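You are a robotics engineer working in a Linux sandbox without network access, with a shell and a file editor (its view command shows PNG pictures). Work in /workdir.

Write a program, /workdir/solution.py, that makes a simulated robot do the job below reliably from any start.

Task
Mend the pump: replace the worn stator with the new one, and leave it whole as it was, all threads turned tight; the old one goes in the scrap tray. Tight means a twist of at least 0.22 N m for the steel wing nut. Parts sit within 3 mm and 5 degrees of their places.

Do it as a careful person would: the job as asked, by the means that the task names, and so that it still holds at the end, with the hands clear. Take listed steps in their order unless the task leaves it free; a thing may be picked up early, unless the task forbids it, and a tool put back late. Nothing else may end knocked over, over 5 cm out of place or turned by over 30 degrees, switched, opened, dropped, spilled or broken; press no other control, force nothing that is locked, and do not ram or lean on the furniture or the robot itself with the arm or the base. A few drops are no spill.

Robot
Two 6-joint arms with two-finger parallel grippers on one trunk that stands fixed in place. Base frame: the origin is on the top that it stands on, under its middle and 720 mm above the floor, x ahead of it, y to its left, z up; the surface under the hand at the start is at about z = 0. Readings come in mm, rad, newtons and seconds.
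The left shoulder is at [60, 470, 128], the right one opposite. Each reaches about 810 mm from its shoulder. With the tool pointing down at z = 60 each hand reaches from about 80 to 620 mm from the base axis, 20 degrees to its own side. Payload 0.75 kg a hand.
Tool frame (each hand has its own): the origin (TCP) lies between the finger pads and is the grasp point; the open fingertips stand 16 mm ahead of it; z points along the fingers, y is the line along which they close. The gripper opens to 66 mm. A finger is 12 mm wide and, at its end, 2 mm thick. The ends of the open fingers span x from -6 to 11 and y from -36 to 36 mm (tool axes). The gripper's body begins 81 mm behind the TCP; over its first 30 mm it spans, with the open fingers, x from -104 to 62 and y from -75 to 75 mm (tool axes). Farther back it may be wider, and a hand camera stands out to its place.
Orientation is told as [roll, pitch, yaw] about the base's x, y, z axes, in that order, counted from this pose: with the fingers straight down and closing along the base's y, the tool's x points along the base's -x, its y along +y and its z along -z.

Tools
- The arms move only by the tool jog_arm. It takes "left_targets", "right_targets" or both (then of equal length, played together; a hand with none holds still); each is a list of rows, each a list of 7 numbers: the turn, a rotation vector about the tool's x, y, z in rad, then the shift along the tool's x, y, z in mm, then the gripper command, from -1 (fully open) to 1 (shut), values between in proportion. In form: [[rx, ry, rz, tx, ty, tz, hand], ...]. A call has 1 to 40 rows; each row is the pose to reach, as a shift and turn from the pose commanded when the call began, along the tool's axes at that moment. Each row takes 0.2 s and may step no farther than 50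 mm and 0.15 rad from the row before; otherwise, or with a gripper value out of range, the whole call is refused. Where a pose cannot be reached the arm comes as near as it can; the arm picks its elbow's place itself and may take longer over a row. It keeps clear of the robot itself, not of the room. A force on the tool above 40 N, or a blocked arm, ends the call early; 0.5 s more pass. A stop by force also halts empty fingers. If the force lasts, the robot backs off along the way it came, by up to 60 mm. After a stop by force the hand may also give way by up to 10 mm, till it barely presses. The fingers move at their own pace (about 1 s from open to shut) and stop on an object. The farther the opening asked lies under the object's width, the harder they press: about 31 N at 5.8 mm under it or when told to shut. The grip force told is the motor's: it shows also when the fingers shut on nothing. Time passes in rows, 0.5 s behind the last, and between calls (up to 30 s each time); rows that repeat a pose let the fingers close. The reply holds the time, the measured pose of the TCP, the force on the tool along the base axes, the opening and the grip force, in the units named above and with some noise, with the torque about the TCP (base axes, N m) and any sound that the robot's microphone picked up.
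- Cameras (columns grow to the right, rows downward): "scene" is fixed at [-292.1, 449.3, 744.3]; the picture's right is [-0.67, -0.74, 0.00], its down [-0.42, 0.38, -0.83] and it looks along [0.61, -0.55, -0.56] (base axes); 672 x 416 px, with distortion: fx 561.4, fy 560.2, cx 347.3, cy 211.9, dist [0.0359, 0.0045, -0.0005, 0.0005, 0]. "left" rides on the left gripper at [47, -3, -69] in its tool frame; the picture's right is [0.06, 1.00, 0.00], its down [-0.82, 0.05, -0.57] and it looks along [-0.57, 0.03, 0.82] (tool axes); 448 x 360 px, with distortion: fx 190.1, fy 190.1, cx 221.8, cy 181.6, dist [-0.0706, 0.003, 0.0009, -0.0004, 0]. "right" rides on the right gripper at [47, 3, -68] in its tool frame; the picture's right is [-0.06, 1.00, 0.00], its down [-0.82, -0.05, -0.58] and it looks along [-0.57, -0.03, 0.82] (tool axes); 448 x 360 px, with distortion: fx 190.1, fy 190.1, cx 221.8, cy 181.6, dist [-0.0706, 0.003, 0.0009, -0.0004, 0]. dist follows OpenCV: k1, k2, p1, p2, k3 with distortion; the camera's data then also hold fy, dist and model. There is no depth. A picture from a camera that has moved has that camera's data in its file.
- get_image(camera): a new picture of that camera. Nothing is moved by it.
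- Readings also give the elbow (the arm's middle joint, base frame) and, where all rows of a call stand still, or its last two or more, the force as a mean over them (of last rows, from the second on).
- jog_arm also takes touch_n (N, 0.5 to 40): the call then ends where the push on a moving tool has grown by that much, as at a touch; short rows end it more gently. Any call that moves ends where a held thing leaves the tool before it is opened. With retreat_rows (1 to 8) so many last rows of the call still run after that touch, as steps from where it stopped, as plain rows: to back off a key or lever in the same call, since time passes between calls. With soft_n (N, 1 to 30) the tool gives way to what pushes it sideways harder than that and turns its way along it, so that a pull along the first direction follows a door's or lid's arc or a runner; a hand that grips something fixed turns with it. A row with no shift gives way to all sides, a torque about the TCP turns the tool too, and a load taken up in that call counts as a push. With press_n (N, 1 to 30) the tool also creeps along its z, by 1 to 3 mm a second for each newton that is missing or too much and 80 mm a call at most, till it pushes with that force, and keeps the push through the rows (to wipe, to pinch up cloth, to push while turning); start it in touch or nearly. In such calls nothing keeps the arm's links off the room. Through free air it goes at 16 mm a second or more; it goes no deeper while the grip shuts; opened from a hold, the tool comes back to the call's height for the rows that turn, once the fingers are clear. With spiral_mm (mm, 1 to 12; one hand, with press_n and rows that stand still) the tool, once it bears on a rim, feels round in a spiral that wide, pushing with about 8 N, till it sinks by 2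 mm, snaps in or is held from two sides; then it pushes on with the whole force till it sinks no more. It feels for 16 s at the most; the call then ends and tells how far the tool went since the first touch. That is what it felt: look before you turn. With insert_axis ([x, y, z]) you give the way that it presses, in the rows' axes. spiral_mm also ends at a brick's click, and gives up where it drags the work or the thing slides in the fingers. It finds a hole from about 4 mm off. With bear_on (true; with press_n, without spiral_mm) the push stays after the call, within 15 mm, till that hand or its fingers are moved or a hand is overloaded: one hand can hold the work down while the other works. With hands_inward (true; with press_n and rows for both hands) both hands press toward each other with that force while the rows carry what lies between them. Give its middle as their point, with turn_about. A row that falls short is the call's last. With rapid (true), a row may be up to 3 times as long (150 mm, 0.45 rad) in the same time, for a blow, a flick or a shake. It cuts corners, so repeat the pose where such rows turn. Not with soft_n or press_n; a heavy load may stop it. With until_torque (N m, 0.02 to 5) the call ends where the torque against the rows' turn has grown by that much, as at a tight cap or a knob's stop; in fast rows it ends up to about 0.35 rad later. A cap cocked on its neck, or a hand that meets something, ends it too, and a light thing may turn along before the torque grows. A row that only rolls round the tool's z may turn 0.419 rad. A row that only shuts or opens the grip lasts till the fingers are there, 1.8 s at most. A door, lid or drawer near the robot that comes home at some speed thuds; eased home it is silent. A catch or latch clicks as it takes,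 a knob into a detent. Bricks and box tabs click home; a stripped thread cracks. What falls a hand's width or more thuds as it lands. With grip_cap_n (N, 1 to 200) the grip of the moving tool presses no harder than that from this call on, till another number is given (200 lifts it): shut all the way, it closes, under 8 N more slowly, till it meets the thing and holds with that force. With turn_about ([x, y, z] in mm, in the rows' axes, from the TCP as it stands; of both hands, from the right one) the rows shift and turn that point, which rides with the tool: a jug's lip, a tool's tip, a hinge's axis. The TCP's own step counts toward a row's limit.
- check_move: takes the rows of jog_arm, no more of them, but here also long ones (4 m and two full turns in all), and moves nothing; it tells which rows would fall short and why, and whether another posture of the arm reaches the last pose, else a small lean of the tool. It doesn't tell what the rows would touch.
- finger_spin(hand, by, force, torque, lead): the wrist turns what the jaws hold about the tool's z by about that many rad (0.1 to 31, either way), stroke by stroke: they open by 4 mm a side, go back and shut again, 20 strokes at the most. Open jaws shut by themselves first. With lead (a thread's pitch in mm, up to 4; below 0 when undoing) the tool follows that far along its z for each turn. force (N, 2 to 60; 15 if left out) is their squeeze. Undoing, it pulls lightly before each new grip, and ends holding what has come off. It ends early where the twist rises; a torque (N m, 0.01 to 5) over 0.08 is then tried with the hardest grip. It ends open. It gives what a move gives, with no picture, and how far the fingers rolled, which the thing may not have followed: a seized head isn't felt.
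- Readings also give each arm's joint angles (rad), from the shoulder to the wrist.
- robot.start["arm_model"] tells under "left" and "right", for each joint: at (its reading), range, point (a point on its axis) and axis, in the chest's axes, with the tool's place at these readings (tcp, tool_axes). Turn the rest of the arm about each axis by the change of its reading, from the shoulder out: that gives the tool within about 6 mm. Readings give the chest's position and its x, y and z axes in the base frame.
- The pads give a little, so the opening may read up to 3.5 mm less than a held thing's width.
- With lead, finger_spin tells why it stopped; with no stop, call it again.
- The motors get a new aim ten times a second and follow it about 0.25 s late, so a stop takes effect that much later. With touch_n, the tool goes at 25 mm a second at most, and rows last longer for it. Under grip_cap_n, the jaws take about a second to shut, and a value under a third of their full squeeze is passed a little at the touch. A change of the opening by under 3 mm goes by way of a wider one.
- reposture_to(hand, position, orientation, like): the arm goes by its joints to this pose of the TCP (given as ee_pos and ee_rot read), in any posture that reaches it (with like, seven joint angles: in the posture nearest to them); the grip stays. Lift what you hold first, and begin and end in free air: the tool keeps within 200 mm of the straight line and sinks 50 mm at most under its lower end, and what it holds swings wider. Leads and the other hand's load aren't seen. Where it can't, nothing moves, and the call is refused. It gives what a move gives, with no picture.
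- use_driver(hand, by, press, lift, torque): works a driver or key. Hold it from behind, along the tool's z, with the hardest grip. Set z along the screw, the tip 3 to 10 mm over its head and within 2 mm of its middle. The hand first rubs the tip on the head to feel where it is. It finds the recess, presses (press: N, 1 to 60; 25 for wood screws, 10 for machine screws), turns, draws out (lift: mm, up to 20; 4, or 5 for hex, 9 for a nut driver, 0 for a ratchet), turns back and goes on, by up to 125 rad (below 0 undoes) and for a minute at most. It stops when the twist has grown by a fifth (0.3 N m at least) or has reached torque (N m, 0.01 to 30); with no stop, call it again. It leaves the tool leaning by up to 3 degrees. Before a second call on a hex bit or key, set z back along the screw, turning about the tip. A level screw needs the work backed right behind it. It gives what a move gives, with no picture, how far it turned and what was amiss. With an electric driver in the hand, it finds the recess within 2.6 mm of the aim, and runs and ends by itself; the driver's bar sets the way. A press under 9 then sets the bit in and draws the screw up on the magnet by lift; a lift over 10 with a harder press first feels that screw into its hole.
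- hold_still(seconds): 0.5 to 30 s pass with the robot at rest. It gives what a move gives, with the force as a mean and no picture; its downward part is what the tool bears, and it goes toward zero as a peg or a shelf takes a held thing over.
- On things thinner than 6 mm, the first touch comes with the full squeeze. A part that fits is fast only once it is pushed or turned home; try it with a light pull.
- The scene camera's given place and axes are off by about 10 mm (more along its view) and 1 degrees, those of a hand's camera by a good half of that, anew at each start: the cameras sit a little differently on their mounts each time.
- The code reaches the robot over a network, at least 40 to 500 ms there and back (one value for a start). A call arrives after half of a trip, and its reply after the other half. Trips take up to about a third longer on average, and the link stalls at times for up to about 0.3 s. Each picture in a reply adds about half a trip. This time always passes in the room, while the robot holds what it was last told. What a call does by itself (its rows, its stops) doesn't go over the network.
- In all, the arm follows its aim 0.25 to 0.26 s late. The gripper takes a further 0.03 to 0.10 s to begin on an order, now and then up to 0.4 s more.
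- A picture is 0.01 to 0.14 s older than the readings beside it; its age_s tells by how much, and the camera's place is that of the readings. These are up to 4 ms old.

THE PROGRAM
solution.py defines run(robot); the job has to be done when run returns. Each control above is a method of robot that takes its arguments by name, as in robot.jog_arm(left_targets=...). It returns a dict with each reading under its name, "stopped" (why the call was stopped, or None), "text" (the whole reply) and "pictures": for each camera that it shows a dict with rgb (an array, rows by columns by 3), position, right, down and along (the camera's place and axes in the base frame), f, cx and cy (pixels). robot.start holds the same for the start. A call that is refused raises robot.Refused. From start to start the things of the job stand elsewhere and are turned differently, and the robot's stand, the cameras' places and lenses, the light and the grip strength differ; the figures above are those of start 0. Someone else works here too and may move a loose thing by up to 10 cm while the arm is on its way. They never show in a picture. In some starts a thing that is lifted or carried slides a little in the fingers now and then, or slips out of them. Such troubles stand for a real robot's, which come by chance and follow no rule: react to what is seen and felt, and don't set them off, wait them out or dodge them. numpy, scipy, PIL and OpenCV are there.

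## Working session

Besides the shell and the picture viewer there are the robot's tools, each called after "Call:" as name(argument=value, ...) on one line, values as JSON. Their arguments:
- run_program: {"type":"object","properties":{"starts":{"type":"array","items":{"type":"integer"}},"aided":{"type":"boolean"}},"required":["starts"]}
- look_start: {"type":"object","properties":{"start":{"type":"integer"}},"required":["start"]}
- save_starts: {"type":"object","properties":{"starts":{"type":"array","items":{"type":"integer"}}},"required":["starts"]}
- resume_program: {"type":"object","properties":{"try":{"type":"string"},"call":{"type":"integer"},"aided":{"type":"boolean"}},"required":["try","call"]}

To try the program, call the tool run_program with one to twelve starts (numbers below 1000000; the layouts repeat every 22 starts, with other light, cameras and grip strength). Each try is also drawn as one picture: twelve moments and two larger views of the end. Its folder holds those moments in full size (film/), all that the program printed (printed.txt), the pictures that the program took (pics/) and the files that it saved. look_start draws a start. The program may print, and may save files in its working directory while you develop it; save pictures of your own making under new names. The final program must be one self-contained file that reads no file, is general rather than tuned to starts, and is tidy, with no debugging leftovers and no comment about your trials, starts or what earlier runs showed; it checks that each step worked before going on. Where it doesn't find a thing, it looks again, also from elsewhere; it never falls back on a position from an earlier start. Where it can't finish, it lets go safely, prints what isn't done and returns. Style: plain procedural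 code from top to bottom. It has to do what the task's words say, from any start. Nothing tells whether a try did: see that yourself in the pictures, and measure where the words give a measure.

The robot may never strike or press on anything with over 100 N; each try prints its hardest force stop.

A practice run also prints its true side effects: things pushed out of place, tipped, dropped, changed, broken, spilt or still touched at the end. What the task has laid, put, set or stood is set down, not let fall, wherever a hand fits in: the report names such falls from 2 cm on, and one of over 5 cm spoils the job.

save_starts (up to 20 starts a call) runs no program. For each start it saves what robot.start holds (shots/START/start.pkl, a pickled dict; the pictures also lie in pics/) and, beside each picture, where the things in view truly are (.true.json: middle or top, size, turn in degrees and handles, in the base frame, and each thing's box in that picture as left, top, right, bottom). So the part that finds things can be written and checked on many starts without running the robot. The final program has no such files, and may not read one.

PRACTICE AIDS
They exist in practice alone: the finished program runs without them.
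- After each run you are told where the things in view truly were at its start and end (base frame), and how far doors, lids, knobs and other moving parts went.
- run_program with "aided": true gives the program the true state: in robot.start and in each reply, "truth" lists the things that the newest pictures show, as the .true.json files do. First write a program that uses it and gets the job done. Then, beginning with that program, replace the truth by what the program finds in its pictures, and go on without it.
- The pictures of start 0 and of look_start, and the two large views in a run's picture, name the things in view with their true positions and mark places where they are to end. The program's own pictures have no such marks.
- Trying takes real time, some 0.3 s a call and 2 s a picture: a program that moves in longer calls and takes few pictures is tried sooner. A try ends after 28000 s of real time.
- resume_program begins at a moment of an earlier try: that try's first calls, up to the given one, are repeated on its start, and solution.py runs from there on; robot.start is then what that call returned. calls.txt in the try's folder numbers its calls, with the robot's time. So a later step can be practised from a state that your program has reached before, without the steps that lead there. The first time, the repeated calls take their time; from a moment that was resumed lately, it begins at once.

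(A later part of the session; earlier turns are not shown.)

Call:
run_program(starts=[164,165,166,167,168,169,170,171,172,173,174,175])

```text
start 164: the program ran to its end; ended at 1244 s after 694 calls; force stops 0; side effects: none; picture: runs/033_start164/film.png
truly, at the start (base frame, mm): new stator middle [196.0, 204.0, 36.0], turned -72.0 degrees; pump seal ring middle [277.0, 0.0, 122.0], turned -90.0 degrees; pump outlet flange middle [277.0, 0.0, 153.0], turned -90.0 degrees; steel wing nut middle [277.0, 62.0, 151.0], turned -90.0 degrees; steel wing nut middle [277.0, -62.0, 151.0], turned -90.0 degrees; worn stator middle [277.0, 0.0, 80.0], turned -90.0 degrees; scrap tray top [193.0, -210.0, 4.0], turned -90.0 degrees; scrap tray middle [193.0, -210.0, 20.0], turned -90.0 degrees; mould yoke middle [325.0, 369.0, 9.0], turned -90.0 degrees; mould yoke middle [325.0, 425.0, 9.0], turned -90.0 degrees
truly, at the end (base frame, mm): new stator middle [278.0, -1.0, 80.0], turned -74.0 degrees; pump seal ring middle [276.0, 0.0, 122.0], turned -89.0 degrees; pump outlet flange middle [277.0, 1.0, 153.0], turned -90.0 degrees; steel wing nut middle [277.0, 62.0, 151.0], turned -107.0 degrees; steel wing nut middle [277.0, -62.0, 152.0], turned -30.0 degrees; worn stator middle [195.0, -208.0, 40.0], turned -89.0 degrees; scrap tray top [193.0, -210.0, 4.0], turned -90.0 degrees; scrap tray middle [193.0, -210.0, 20.0], turned -90.0 degrees; mould yoke middle [325.0, 369.0, 9.0], turned -90.0 degrees; mould yoke middle [325.0, 425.0, 9.0], turned -90.0 degrees; mould partition middle [242.0, 487.0, 29.0], turned -90.0 degrees; mould partition middle [328.0, 487.0, 29.0], turned -90.0 degrees; mould partition middle [242.0, 529.0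, 29.0], turned -90.0 degrees; mould partition middle [328.0, 529.0, 29.0], turned -90.0 degrees; mould partition middle [242.0, 571.0, 29.0], turned -90.0 degrees; pump leaflet middle [551.0, -386.0, 133.0], turned -77.0 degrees
The wing nuts bear a twist of 0.51 and 0.47 N m.
The pump is mended.

start 165: the program ran to its end; ended at 1108 s after 642 calls; force stops 0; side effects: none; picture: runs/033_start165/film.png
truly, at the start (base frame, mm): new stator middle [327.0, 141.0, 36.0], turned -100.0 degrees; pump seal ring middle [277.0, -50.0, 122.0], turned -90.0 degrees; pump outlet flange middle [277.0, -50.0, 153.0], turned -90.0 degrees; steel wing nut middle [277.0, 12.0, 151.0], turned -90.0 degrees; steel wing nut middle [277.0, -112.0, 151.0], turned -90.0 degrees; worn stator middle [277.0, -50.0, 80.0], turned -90.0 degrees; scrap tray top [388.0, -266.0, 4.0], turned -126.0 degrees; mould partition middle [328.0, 479.0, 29.0], turned -90.0 degrees; mould partition middle [328.0, 437.0, 29.0], turned -90.0 degrees; mould partition middle [242.0, 479.0, 29.0], turned -90.0 degrees; mould partition middle [328.0, 521.0, 29.0], turned -90.0 degrees; mould partition middle [242.0, 437.0, 29.0], turned -90.0 degrees; mould partition middle [242.0, 521.0, 29.0], turned -90.0 degrees; mould partition middle [328.0, 563.0, 29.0], turned -90.0 degrees; mould partition middle [242.0, 563.0, 29.0], turned -90.0 degrees; mould yoke middle [325.0, 375.0, 9.0], turned -90.0 degrees
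truly, at the end (base frame, mm): new stator middle [276.0, -50.0, 80.0], turned -114.0 degrees; pump seal ring middle [278.0, -51.0, 122.0], turned -90.0 degrees; pump outlet flange middle [277.0, -49.0, 153.0], turned -90.0 degrees; steel wing nut middle [277.0, 12.0, 151.0], turned -132.0 degrees; steel wing nut middle [277.0, -112.0, 152.0], turned -70.0 degrees; worn stator middle [389.0, -267.0, 40.0], turned -111.0 degrees; scrap tray top [388.0, -266.0, 4.0], turned -126.0 degrees; mould partition middle [242.0, 437.0, 29.0], turned -90.0 degrees; mould yoke middle [325.0, 319.0, 9.0], turned -90.0 degrees; mould yoke middle [325.0, 375.0, 9.0], turned -90.0 degrees; mould partition middle [328.0, 437.0, 29.0], turned -90.0 degrees; mould partition middle [242.0, 479.0, 29.0], turned -90.0 degrees; scrap tray middle [388.0, -266.0, 20.0], turned -126.0 degrees; mould partition middle [328.0, 479.0, 29.0], turned -90.0 degrees; mould partition middle [242.0, 521.0, 29.0], turned -90.0 degrees; mould partition middle [328.0, 521.0, 29.0], turned -90.0 degrees
The wing nuts bear a twist of 0.51 and 0.46 N m.
The pump is mended.

start 166: the program ran to its end; ended at 1202 s after 696 calls; force stops 0; side effects: none; picture: runs/033_start166/film.png
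truly, at the start (base frame, mm): new stator middle [246.0, 175.0, 36.0], turned -125.0 degrees; pump seal ring middle [277.0, -50.0, 122.0], turned -90.0 degrees; pump outlet flange middle [277.0, -50.0, 153.0], turned -90.0 degrees; steel wing nut middle [277.0, 12.0, 151.0], turned -90.0 degrees; steel wing nut middle [277.0, -112.0, 151.0], turned -90.0 degrees; worn stator middle [277.0, -50.0, 80.0], turned -90.0 degrees; scrap tray top [289.0, -288.0, 4.0], turned -54.0 degrees; mould partition middle [328.0, 479.0, 29.0], turned -90.0 degrees; mould partition middle [328.0, 437.0, 29.0], turned -90.0 degrees; mould partition middle [328.0, 521.0, 29.0], turned -90.0 degrees; mould partition middle [242.0, 479.0, 29.0], turned -90.0 degrees; mould partition middle [242.0, 437.0, 29.0], turned -90.0 degrees; mould partition middle [242.0, 521.0, 29.0], turned -90.0 degrees; mould partition middle [328.0, 563.0, 29.0], turned -90.0 degrees; mould partition middle [242.0, 563.0, 29.0], turned -90.0 degrees; mould yoke middle [325.0, 375.0, 9.0], turned -90.0 degrees
truly, at the end (base frame, mm): new stator middle [278.0, -51.0, 80.0], turned -126.0 degrees; pump seal ring middle [277.0, -49.0, 122.0], turned -90.0 degrees; pump outlet flange middle [277.0, -50.0, 153.0], turned -91.0 degrees; steel wing nut middle [277.0, 12.0, 151.0], turned -112.0 degrees; steel wing nut middle [277.0, -112.0, 152.0], turned -36.0 degrees; worn stator middle [290.0, -286.0, 40.0], turned -113.0 degrees; scrap tray middle [290.0, -288.0, 20.0], turned -54.0 degrees; mould partition middle [242.0, 437.0, 29.0], turned -90.0 degrees; mould yoke middle [325.0, 319.0, 9.0], turned -90.0 degrees; mould yoke middle [325.0, 375.0, 9.0], turned -90.0 degrees; mould partition middle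 [328.0, 437.0, 29.0], turned -90.0 degrees; mould partition middle [242.0, 479.0, 29.0], turned -90.0 degrees; mould partition middle [328.0, 479.0, 29.0], turned -90.0 degrees; mould partition middle [242.0, 521.0, 29.0], turned -90.0 degrees; mould partition middle [328.0, 521.0, 29.0], turned -90.0 degrees; mould partition middle [242.0, 563.0, 29.0], turned -90.0 degrees
The wing nuts bear a twist of 0.50 and 0.50 N m.
The pump is mended.

start 167: the program ran to its end; ended at 1042 s after 661 calls; force stops 0; side effects: none; picture: runs/033_start167/film.png
truly, at the start (base frame, mm): new stator middle [365.0, 142.0, 36.0], turned -112.0 degrees; pump seal ring middle [277.0, -50.0, 122.0], turned -90.0 degrees; pump outlet flange middle [277.0, -50.0, 153.0], turned -90.0 degrees; steel wing nut middle [277.0, 12.0, 151.0], turned -90.0 degrees; steel wing nut middle [277.0, -112.0, 151.0], turned -90.0 degrees; worn stator middle [277.0, -50.0, 80.0], turned -90.0 degrees; scrap tray top [183.0, -269.0, 4.0], turned -118.0 degrees; mould partition middle [328.0, 479.0, 29.0], turned -90.0 degrees; mould partition middle [328.0, 437.0, 29.0], turned -90.0 degrees; mould partition middle [242.0, 479.0, 29.0], turned -90.0 degrees; mould partition middle [328.0, 521.0, 29.0], turned -90.0 degrees; mould partition middle [242.0, 437.0, 29.0], turned -90.0 degrees; mould partition middle [242.0, 521.0, 29.0], turned -90.0 degrees; mould partition middle [328.0, 563.0, 29.0], turned -90.0 degrees; mould partition middle [242.0, 563.0, 29.0], turned -90.0 degrees; mould yoke middle [325.0, 375.0, 9.0], turned -90.0 degrees
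truly, at the end (base frame, mm): new stator middle [276.0, -51.0, 80.0], turned -128.0 degrees; pump seal ring middle [277.0, -50.0, 122.0], turned -91.0 degrees; pump outlet flange middle [277.0, -51.0, 153.0], turned -90.0 degrees; steel wing nut middle [277.0, 12.0, 151.0], turned -117.0 degrees; steel wing nut middle [277.0, -112.0, 152.0], turned -30.0 degrees; worn stator middle [184.0, -269.0, 40.0], turned -103.0 degrees; scrap tray top [183.0, -269.0, 4.0], turned -118.0 degrees; scrap tray middle [183.0, -269.0, 20.0], turned -118.0 degrees; mould partition middle [242.0, 437.0, 29.0], turned -90.0 degrees; mould yoke middle [325.0, 319.0, 9.0], turned -90.0 degrees; mould yoke middle [325.0, 375.0, 9.0], turned -90.0 degrees; mould partition middle [328.0, 437.0, 29.0], turned -90.0 degrees; mould partition middle [242.0, 479.0, 29.0], turned -90.0 degrees; mould partition middle [328.0, 479.0, 29.0], turned -90.0 degrees; mould partition middle [242.0, 521.0, 29.0], turned -90.0 degrees; mould partition middle [328.0, 521.0, 29.0], turned -90.0 degrees
The wing nuts bear a twist of 0.67 and 0.47 N m.
The pump is mended.

start 168: the program ran to its end; ended at 1035 s after 668 calls; force stops 0; side effects: none; picture: runs/033_start168/film.png
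truly, at the start (base frame, mm): new stator middle [292.0, 175.0, 36.0], turned -123.0 degrees; pump seal ring middle [277.0, -50.0, 122.0], turned -90.0 degrees; pump outlet flange middle [277.0, -50.0, 153.0], turned -90.0 degrees; steel wing nut middle [277.0, 12.0, 151.0], turned -90.0 degrees; steel wing nut middle [277.0, -112.0, 151.0], turned -90.0 degrees; worn stator middle [277.0, -50.0, 80.0], turned -90.0 degrees; scrap tray top [133.0, -196.0, 4.0], turned -71.0 degrees; mould partition middle [328.0, 479.0, 29.0], turned -90.0 degrees; mould partition middle [328.0, 437.0, 29.0], turned -90.0 degrees; mould partition middle [328.0, 521.0, 29.0], turned -90.0 degrees; mould partition middle [242.0, 479.0, 29.0], turned -90.0 degrees; mould partition middle [242.0, 437.0, 29.0], turned -90.0 degrees; mould partition middle [242.0, 521.0, 29.0], turned -90.0 degrees; mould partition middle [328.0, 563.0, 29.0], turned -90.0 degrees; mould partition middle [242.0, 563.0, 29.0], turned -90.0 degrees; mould yoke middle [325.0, 375.0, 9.0], turned -90.0 degrees
truly, at the end (base frame, mm): new stator middle [276.0, -51.0, 80.0], turned -124.0 degrees; pump seal ring middle [276.0, -50.0, 122.0], turned -133.0 degrees; pump outlet flange middle [277.0, -50.0, 154.0], turned -90.0 degrees; steel wing nut middle [277.0, 12.0, 151.0], turned -171.0 degrees; steel wing nut middle [277.0, -112.0, 152.0], turned 59.0 degrees; worn stator middle [133.0, -197.0, 40.0], turned -70.0 degrees; scrap tray top [133.0, -196.0, 4.0], turned -71.0 degrees; mould yoke middle [325.0, 319.0, 9.0], turned -90.0 degrees; mould partition middle [242.0, 437.0, 29.0], turned -90.0 degrees; mould yoke middle [325.0, 375.0, 9.0], turned -90.0 degrees; mould partition middle [328.0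, 437.0, 29.0], turned -90.0 degrees; mould partition middle [242.0, 479.0, 29.0], turned -90.0 degrees; scrap tray middle [133.0, -196.0, 20.0], turned -71.0 degrees; mould partition middle [328.0, 479.0, 29.0], turned -90.0 degrees; mould partition middle [242.0, 521.0, 29.0], turned -90.0 degrees; mould partition middle [328.0, 521.0, 29.0], turned -90.0 degrees
The wing nuts bear a twist of 0.46 and 0.47 N m.
The pump is mended.

start 169: the program ran to its end; ended at 1156 s after 660 calls; force stops 0; side effects: none; picture: runs/033_start169/film.png
truly, at the start (base frame, mm): new stator middle [286.0, 219.0, 36.0], turned -96.0 degrees; pump seal ring middle [277.0, 0.0, 122.0], turned -90.0 degrees; pump outlet flange middle [277.0, 0.0, 153.0], turned -90.0 degrees; steel wing nut middle [277.0, 62.0, 151.0], turned -90.0 degrees; steel wing nut middle [277.0, -62.0, 151.0], turned -90.0 degrees; worn stator middle [277.0, 0.0, 80.0], turned -90.0 degrees; scrap tray top [201.0, -197.0, 4.0], turned -102.0 degrees; scrap tray middle [201.0, -197.0, 20.0], turned -102.0 degrees; mould yoke middle [325.0, 369.0, 9.0], turned -90.0 degrees; mould yoke middle [325.0, 425.0, 9.0], turned -90.0 degrees
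truly, at the end (base frame, mm): new stator middle [277.0, -1.0, 80.0], turned -110.0 degrees; pump seal ring middle [277.0, 1.0, 122.0], turned -90.0 degrees; pump outlet flange middle [276.0, 0.0, 153.0], turned -90.0 degrees; steel wing nut middle [277.0, 62.0, 151.0], turned -112.0 degrees; steel wing nut middle [277.0, -62.0, 152.0], turned -23.0 degrees; worn stator middle [201.0, -197.0, 40.0], turned -87.0 degrees; scrap tray top [201.0, -197.0, 4.0], turned -102.0 degrees; scrap tray middle [201.0, -197.0, 20.0], turned -102.0 degrees; mould yoke middle [325.0, 369.0, 9.0], turned -90.0 degrees; mould yoke middle [325.0, 425.0, 9.0], turned -90.0 degrees; mould partition middle [242.0, 487.0, 29.0], turned -90.0 degrees; mould partition middle [328.0, 487.0, 29.0], turned -90.0 degrees; mould partition middle [242.0, 529.0, 29.0], turned -90.0 degrees; mould partition middle [328.0, 529.0, 29.0], turned -90.0 degrees; mould partition middle [242.0, 571.0, 29.0], turned -90.0 degrees; mould partition middle [328.0, 571.0, 29.0], turned -90.0 degrees
The wing nuts bear a twist of 0.62 and 0.46 N m.
The pump is mended.

start 170: the program ran to its end; ended at 1065 s after 665 calls; force stops 0; side effects: none; picture: runs/033_start170/film.png
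truly, at the start (base frame, mm): new stator middle [337.0, 147.0, 36.0], turned -79.0 degrees; pump seal ring middle [277.0, -50.0, 122.0], turned -90.0 degrees; pump outlet flange middle [277.0, -50.0, 153.0], turned -90.0 degrees; steel wing nut middle [277.0, 12.0, 151.0], turned -90.0 degrees; steel wing nut middle [277.0, -112.0, 151.0], turned -90.0 degrees; worn stator middle [277.0, -50.0, 80.0], turned -90.0 degrees; scrap tray top [274.0, -278.0, 4.0], turned -95.0 degrees; mould partition middle [328.0, 479.0, 29.0], turned -90.0 degrees; mould partition middle [328.0, 437.0, 29.0], turned -90.0 degrees; mould partition middle [328.0, 521.0, 29.0], turned -90.0 degrees; mould partition middle [242.0, 479.0, 29.0], turned -90.0 degrees; mould partition middle [242.0, 437.0, 29.0], turned -90.0 degrees; mould partition middle [242.0, 521.0, 29.0], turned -90.0 degrees; mould partition middle [328.0, 563.0, 29.0], turned -90.0 degrees; mould partition middle [242.0, 563.0, 29.0], turned -90.0 degrees; scrap tray middle [274.0, -278.0, 20.0], turned -95.0 degrees
truly, at the end (base frame, mm): new stator middle [277.0, -49.0, 80.0], turned -94.0 degrees; pump seal ring middle [278.0, -50.0, 122.0], turned -91.0 degrees; pump outlet flange middle [277.0, -50.0, 153.0], turned -91.0 degrees; steel wing nut middle [277.0, 12.0, 151.0], turned -112.0 degrees; steel wing nut middle [277.0, -112.0, 152.0], turned -29.0 degrees; worn stator middle [275.0, -277.0, 40.0], turned -110.0 degrees; scrap tray middle [274.0, -278.0, 20.0], turned -95.0 degrees; mould yoke middle [325.0, 319.0, 9.0], turned -90.0 degrees; mould partition middle [242.0, 437.0, 29.0], turned -90.0 degrees; mould yoke middle [325.0, 375.0, 9.0], turned -90.0 degrees; mould partition middle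 [328.0, 437.0, 29.0], turned -90.0 degrees; mould partition middle [242.0, 479.0, 29.0], turned -90.0 degrees; mould partition middle [328.0, 479.0, 29.0], turned -90.0 degrees; mould partition middle [242.0, 521.0, 29.0], turned -90.0 degrees; mould partition middle [328.0, 521.0, 29.0], turned -90.0 degrees; mould partition middle [242.0, 563.0, 29.0], turned -90.0 degrees
The wing nuts bear a twist of 0.55 and 0.52 N m.
The pump is mended.

start 171: the program ran to its end; ended at 1152 s after 652 calls; force stops 0; side effects: none; picture: runs/033_start171/film.png
truly, at the start (base frame, mm): new stator middle [202.0, 159.0, 36.0], turned -111.0 degrees; pump seal ring middle [277.0, -50.0, 122.0], turned -90.0 degrees; pump outlet flange middle [277.0, -50.0, 153.0], turned -90.0 degrees; steel wing nut middle [277.0, 12.0, 151.0], turned -90.0 degrees; steel wing nut middle [277.0, -112.0, 151.0], turned -90.0 degrees; worn stator middle [277.0, -50.0, 80.0], turned -90.0 degrees; scrap tray top [244.0, -314.0, 4.0], turned -56.0 degrees; mould partition middle [328.0, 479.0, 29.0], turned -90.0 degrees; mould partition middle [328.0, 437.0, 29.0], turned -90.0 degrees; mould partition middle [242.0, 479.0, 29.0], turned -90.0 degrees; mould partition middle [328.0, 521.0, 29.0], turned -90.0 degrees; mould partition middle [242.0, 437.0, 29.0], turned -90.0 degrees; mould partition middle [242.0, 521.0, 29.0], turned -90.0 degrees; mould partition middle [328.0, 563.0, 29.0], turned -90.0 degrees; mould partition middle [242.0, 563.0, 29.0], turned -90.0 degrees; mould yoke middle [325.0, 375.0, 9.0], turned -90.0 degrees
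truly, at the end (base frame, mm): new stator middle [278.0, -50.0, 80.0], turned -112.0 degrees; pump seal ring middle [277.0, -50.0, 122.0], turned -90.0 degrees; pump outlet flange middle [277.0, -50.0, 153.0], turned -90.0 degrees; steel wing nut middle [277.0, 12.0, 151.0], turned -115.0 degrees; steel wing nut middle [277.0, -112.0, 152.0], turned -22.0 degrees; worn stator middle [242.0, -314.0, 40.0], turned -115.0 degrees; scrap tray top [244.0, -313.0, 4.0], turned -56.0 degrees; scrap tray middle [244.0, -313.0, 20.0], turned -56.0 degrees; mould yoke middle [325.0, 319.0, 9.0], turned -90.0 degrees; mould yoke middle [325.0, 375.0, 9.0], turned -90.0 degrees; mould partition middle [328.0, 437.0, 29.0], turned -90.0 degrees; mould partition middle [328.0, 479.0, 29.0], turned -90.0 degrees; mould partition middle [328.0, 521.0, 29.0], turned -90.0 degrees; mould partition middle [328.0, 563.0, 29.0], turned -90.0 degrees; pump leaflet middle [549.0, -422.0, 133.0], turned -99.0 degrees
The wing nuts bear a twist of 0.50 and 0.46 N m.
The pump is mended.

start 172: the program ran to its end; ended at 1044 s after 671 calls; force stops 0; side effects: none; picture: runs/033_start172/film.png
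truly, at the start (base frame, mm): new stator middle [209.0, 222.0, 36.0], turned -101.0 degrees; pump outlet flange middle [277.0, 0.0, 153.0], turned -90.0 degrees; steel wing nut middle [277.0, 62.0, 151.0], turned -90.0 degrees; steel wing nut middle [277.0, -62.0, 151.0], turned -90.0 degrees; worn stator middle [277.0, 0.0, 80.0], turned -90.0 degrees; scrap tray top [314.0, -266.0, 4.0], turned -63.0 degrees; scrap tray middle [314.0, -266.0, 20.0], turned -63.0 degrees; mould yoke middle [325.0, 369.0, 9.0], turned -90.0 degrees
truly, at the end (base frame, mm): new stator middle [276.0, 0.0, 80.0], turned -105.0 degrees; pump seal ring middle [277.0, 1.0, 122.0], turned -90.0 degrees; pump outlet flange middle [276.0, -1.0, 153.0], turned -90.0 degrees; steel wing nut middle [277.0, 62.0, 151.0], turned -114.0 degrees; steel wing nut middle [277.0, -62.0, 152.0], turned -18.0 degrees; worn stator middle [315.0, -264.0, 40.0], turned -107.0 degrees; scrap tray top [314.0, -266.0, 4.0], turned -63.0 degrees; scrap tray middle [314.0, -266.0, 20.0], turned -63.0 degrees; mould yoke middle [325.0, 369.0, 9.0], turned -90.0 degrees; mould yoke middle [325.0, 425.0, 9.0], turned -90.0 degrees; mould partition middle [242.0, 487.0, 29.0], turned -90.0 degrees; mould partition middle [328.0, 487.0, 29.0], turned -90.0 degrees; mould partition middle [242.0, 529.0, 29.0], turned -90.0 degrees; mould partition middle [328.0, 529.0, 29.0], turned -90.0 degrees; mould partition middle [242.0, 571.0, 29.0], turned -90.0 degrees; mould partition middle [328.0, 571.0, 29.0], turned -90.0 degrees
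The wing nuts bear a twist of 0.62 and 0.47 N m.
The pump is mended.

start 173: the program ran to its end; ended at 1124 s after 656 calls; force stops 0; side effects: none; picture: runs/033_start173/film.png
truly, at the start (base frame, mm): new stator middle [315.0, 184.0, 36.0], turned -77.0 degrees; pump seal ring middle [277.0, -50.0, 122.0], turned -90.0 degrees; pump outlet flange middle [277.0, -50.0, 153.0], turned -90.0 degrees; steel wing nut middle [277.0, 12.0, 151.0], turned -90.0 degrees; steel wing nut middle [277.0, -112.0, 151.0], turned -90.0 degrees; worn stator middle [277.0, -50.0, 80.0], turned -90.0 degrees; scrap tray top [180.0, -256.0, 4.0], turned -120.0 degrees; scrap tray middle [180.0, -256.0, 20.0], turned -120.0 degrees; mould yoke middle [325.0, 319.0, 9.0], turned -90.0 degrees; mould yoke middle [325.0, 375.0, 9.0], turned -90.0 degrees; pump leaflet middle [553.0, -428.0, 133.0], turned -110.0 degrees
truly, at the end (base frame, mm): new stator middle [277.0, -50.0, 80.0], turned -93.0 degrees; pump seal ring middle [277.0, -50.0, 122.0], turned -106.0 degrees; pump outlet flange middle [276.0, -50.0, 153.0], turned -90.0 degrees; steel wing nut middle [277.0, 12.0, 151.0], turned -110.0 degrees; steel wing nut middle [277.0, -112.0, 152.0], turned -39.0 degrees; worn stator middle [177.0, -261.0, 40.0], turned -90.0 degrees; scrap tray middle [180.0, -256.0, 20.0], turned -120.0 degrees; mould partition middle [242.0, 437.0, 29.0], turned -90.0 degrees; mould yoke middle [325.0, 319.0, 9.0], turned -90.0 degrees; mould yoke middle [325.0, 375.0, 9.0], turned -90.0 degrees; mould partition middle [328.0, 437.0, 29.0], turned -90.0 degrees; mould partition middle [242.0, 479.0, 29.0], turned -90.0 degrees; mould partition middle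 [328.0, 479.0, 29.0], turned -90.0 degrees; mould partition middle [242.0, 521.0, 29.0], turned -90.0 degrees; mould partition middle [328.0, 521.0, 29.0], turned -90.0 degrees; mould partition middle [242.0, 563.0, 29.0], turned -90.0 degrees
The wing nuts bear a twist of 0.56 and 0.46 N m.
The pump is mended.

start 174: the program ran to its end; ended at 1223 s after 660 calls; force stops 0; side effects: none; picture: runs/033_start174/film.png
truly, at the start (base frame, mm): new stator middle [168.0, 158.0, 36.0], turned -126.0 degrees; pump seal ring middle [277.0, -50.0, 122.0], turned -90.0 degrees; pump outlet flange middle [277.0, -50.0, 153.0], turned -90.0 degrees; steel wing nut middle [277.0, 12.0, 151.0], turned -90.0 degrees; steel wing nut middle [277.0, -112.0, 151.0], turned -90.0 degrees; worn stator middle [277.0, -50.0, 80.0], turned -90.0 degrees; scrap tray top [269.0, -323.0, 4.0], turned -107.0 degrees; mould partition middle [328.0, 479.0, 29.0], turned -90.0 degrees; mould partition middle [328.0, 437.0, 29.0], turned -90.0 degrees; mould partition middle [242.0, 479.0, 29.0], turned -90.0 degrees; mould partition middle [328.0, 521.0, 29.0], turned -90.0 degrees; mould partition middle [242.0, 437.0, 29.0], turned -90.0 degrees; mould partition middle [242.0, 521.0, 29.0], turned -90.0 degrees; mould partition middle [328.0, 563.0, 29.0], turned -90.0 degrees; mould partition middle [242.0, 563.0, 29.0], turned -90.0 degrees; mould yoke middle [325.0, 375.0, 9.0], turned -90.0 degrees
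truly, at the end (base frame, mm): new stator middle [277.0, -50.0, 80.0], turned -110.0 degrees; pump seal ring middle [277.0, -50.0, 122.0], turned -90.0 degrees; pump outlet flange middle [276.0, -49.0, 153.0], turned -90.0 degrees; steel wing nut middle [277.0, 12.0, 151.0], turned -117.0 degrees; steel wing nut middle [277.0, -112.0, 152.0], turned -27.0 degrees; worn stator middle [269.0, -323.0, 40.0], turned -122.0 degrees; scrap tray top [269.0, -323.0, 4.0], turned -107.0 degrees; scrap tray middle [269.0, -323.0, 20.0], turned -107.0 degrees; mould partition middle [242.0, 437.0, 29.0], turned -90.0 degrees; mould yoke middle [325.0, 319.0, 9.0], turned -90.0 degrees; mould yoke middle [325.0, 375.0, 9.0], turned -90.0 degrees; mould partition middle [328.0, 437.0, 29.0], turned -90.0 degrees; mould partition middle [242.0, 479.0, 29.0], turned -90.0 degrees; mould partition middle [328.0, 479.0, 29.0], turned -90.0 degrees; mould partition middle [242.0, 521.0, 29.0], turned -90.0 degrees; mould partition middle [328.0, 521.0, 29.0], turned -90.0 degrees
The wing nuts bear a twist of 0.49 and 0.47 N m.
The pump is mended.

start 175: the program ran to its end; ended at 1099 s after 654 calls; force stops 0; side effects: none; picture: runs/033_start175/film.png
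truly, at the start (base frame, mm): new stator middle [186.0, 158.0, 36.0], turned -120.0 degrees; pump seal ring middle [277.0, -50.0, 122.0], turned -90.0 degrees; pump outlet flange middle [277.0, -50.0, 153.0], turned -90.0 degrees; steel wing nut middle [277.0, 12.0, 151.0], turned -90.0 degrees; steel wing nut middle [277.0, -112.0, 151.0], turned -90.0 degrees; worn stator middle [277.0, -50.0, 80.0], turned -90.0 degrees; scrap tray top [262.0, -256.0, 4.0], turned -85.0 degrees; mould partition middle [328.0, 479.0, 29.0], turned -90.0 degrees; mould partition middle [328.0, 437.0, 29.0], turned -90.0 degrees; mould partition middle [328.0, 521.0, 29.0], turned -90.0 degrees; mould partition middle [242.0, 479.0, 29.0], turned -90.0 degrees; mould partition middle [242.0, 437.0, 29.0], turned -90.0 degrees; mould partition middle [242.0, 521.0, 29.0], turned -90.0 degrees; mould partition middle [328.0, 563.0, 29.0], turned -90.0 degrees; mould partition middle [242.0, 563.0, 29.0], turned -90.0 degrees; scrap tray middle [262.0, -256.0, 20.0], turned -85.0 degrees
truly, at the end (base frame, mm): new stator middle [278.0, -51.0, 80.0], turned -106.0 degrees; pump seal ring middle [278.0, -50.0, 122.0], turned -91.0 degrees; pump outlet flange middle [277.0, -51.0, 153.0], turned -91.0 degrees; steel wing nut middle [277.0, 12.0, 151.0], turned -117.0 degrees; steel wing nut middle [277.0, -112.0, 152.0], turned -23.0 degrees; worn stator middle [264.0, -256.0, 40.0], turned -116.0 degrees; scrap tray top [262.0, -256.0, 4.0], turned -85.0 degrees; scrap tray middle [262.0, -256.0, 20.0], turned -85.0 degrees; mould partition middle [242.0, 437.0, 29.0], turned -90.0 degrees; mould yoke middle [325.0, 319.0, 9.0], turned -90.0 degrees; mould yoke middle [325.0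, 375.0, 9.0], turned -90.0 degrees; mould partition middle [328.0, 437.0, 29.0], turned -90.0 degrees; mould partition middle [242.0, 479.0, 29.0], turned -90.0 degrees; mould partition middle [328.0, 479.0, 29.0], turned -90.0 degrees; mould partition middle [242.0, 521.0, 29.0], turned -90.0 degrees; mould partition middle [328.0, 521.0, 29.0], turned -90.0 degrees
The wing nuts bear a twist of 0.49 and 0.53 N m.
The pump is mended.
```

```bash
cd /workdir && cmp solution.py builds/v6.py && cmp solution.py runs/033_start168/solution.py && echo same && ls runs/033_start168/film | tail -5 && python3 - <<'EOF'
import cv2,numpy as np,glob
tiles=[]
for s in range(164,176):
    im=cv2.imread(f'runs/033_start{s}/film.png')[400:600,960:1280]
    im=cv2.resize(im,(480,300),interpolation=cv2.INTER_CUBIC)
    cv2.putText(im,str(s),(400,290),cv2.FONT_HERSHEY_SIMPLEX,0.9,(0,255,255),2); tiles.append(im)
cv2.imwrite('ends_033.png',np.vstack([np.hstack(tiles[i:i+3]) for i in range(0,12,3)]))
ps=sorted(glob.glob('runs/033_start168/pics/*.png'),key=lambda p:int(p.split('/')[-1].split('_')[0]))[-6:]
print(ps)
ims=[cv2.imread(p) for p in ps]
cv2.imwrite('last_168.png',np.vstack([np.hstack(ims[:3]),np.hstack(ims[3:])]))
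EOF
```

```text
same
07_444s.png
08_611s.png
09_755s.png
10_893s.png
11_1035s.png
['runs/033_start168/pics/671_left.png', 'runs/033_start168/pics/678_left.png', 'runs/033_start168/pics/691_left.png', 'runs/033_start168/pics/695_right.png', 'runs/033_start168/pics/699_right.png', 'runs/033_start168/pics/718_right.png']
```

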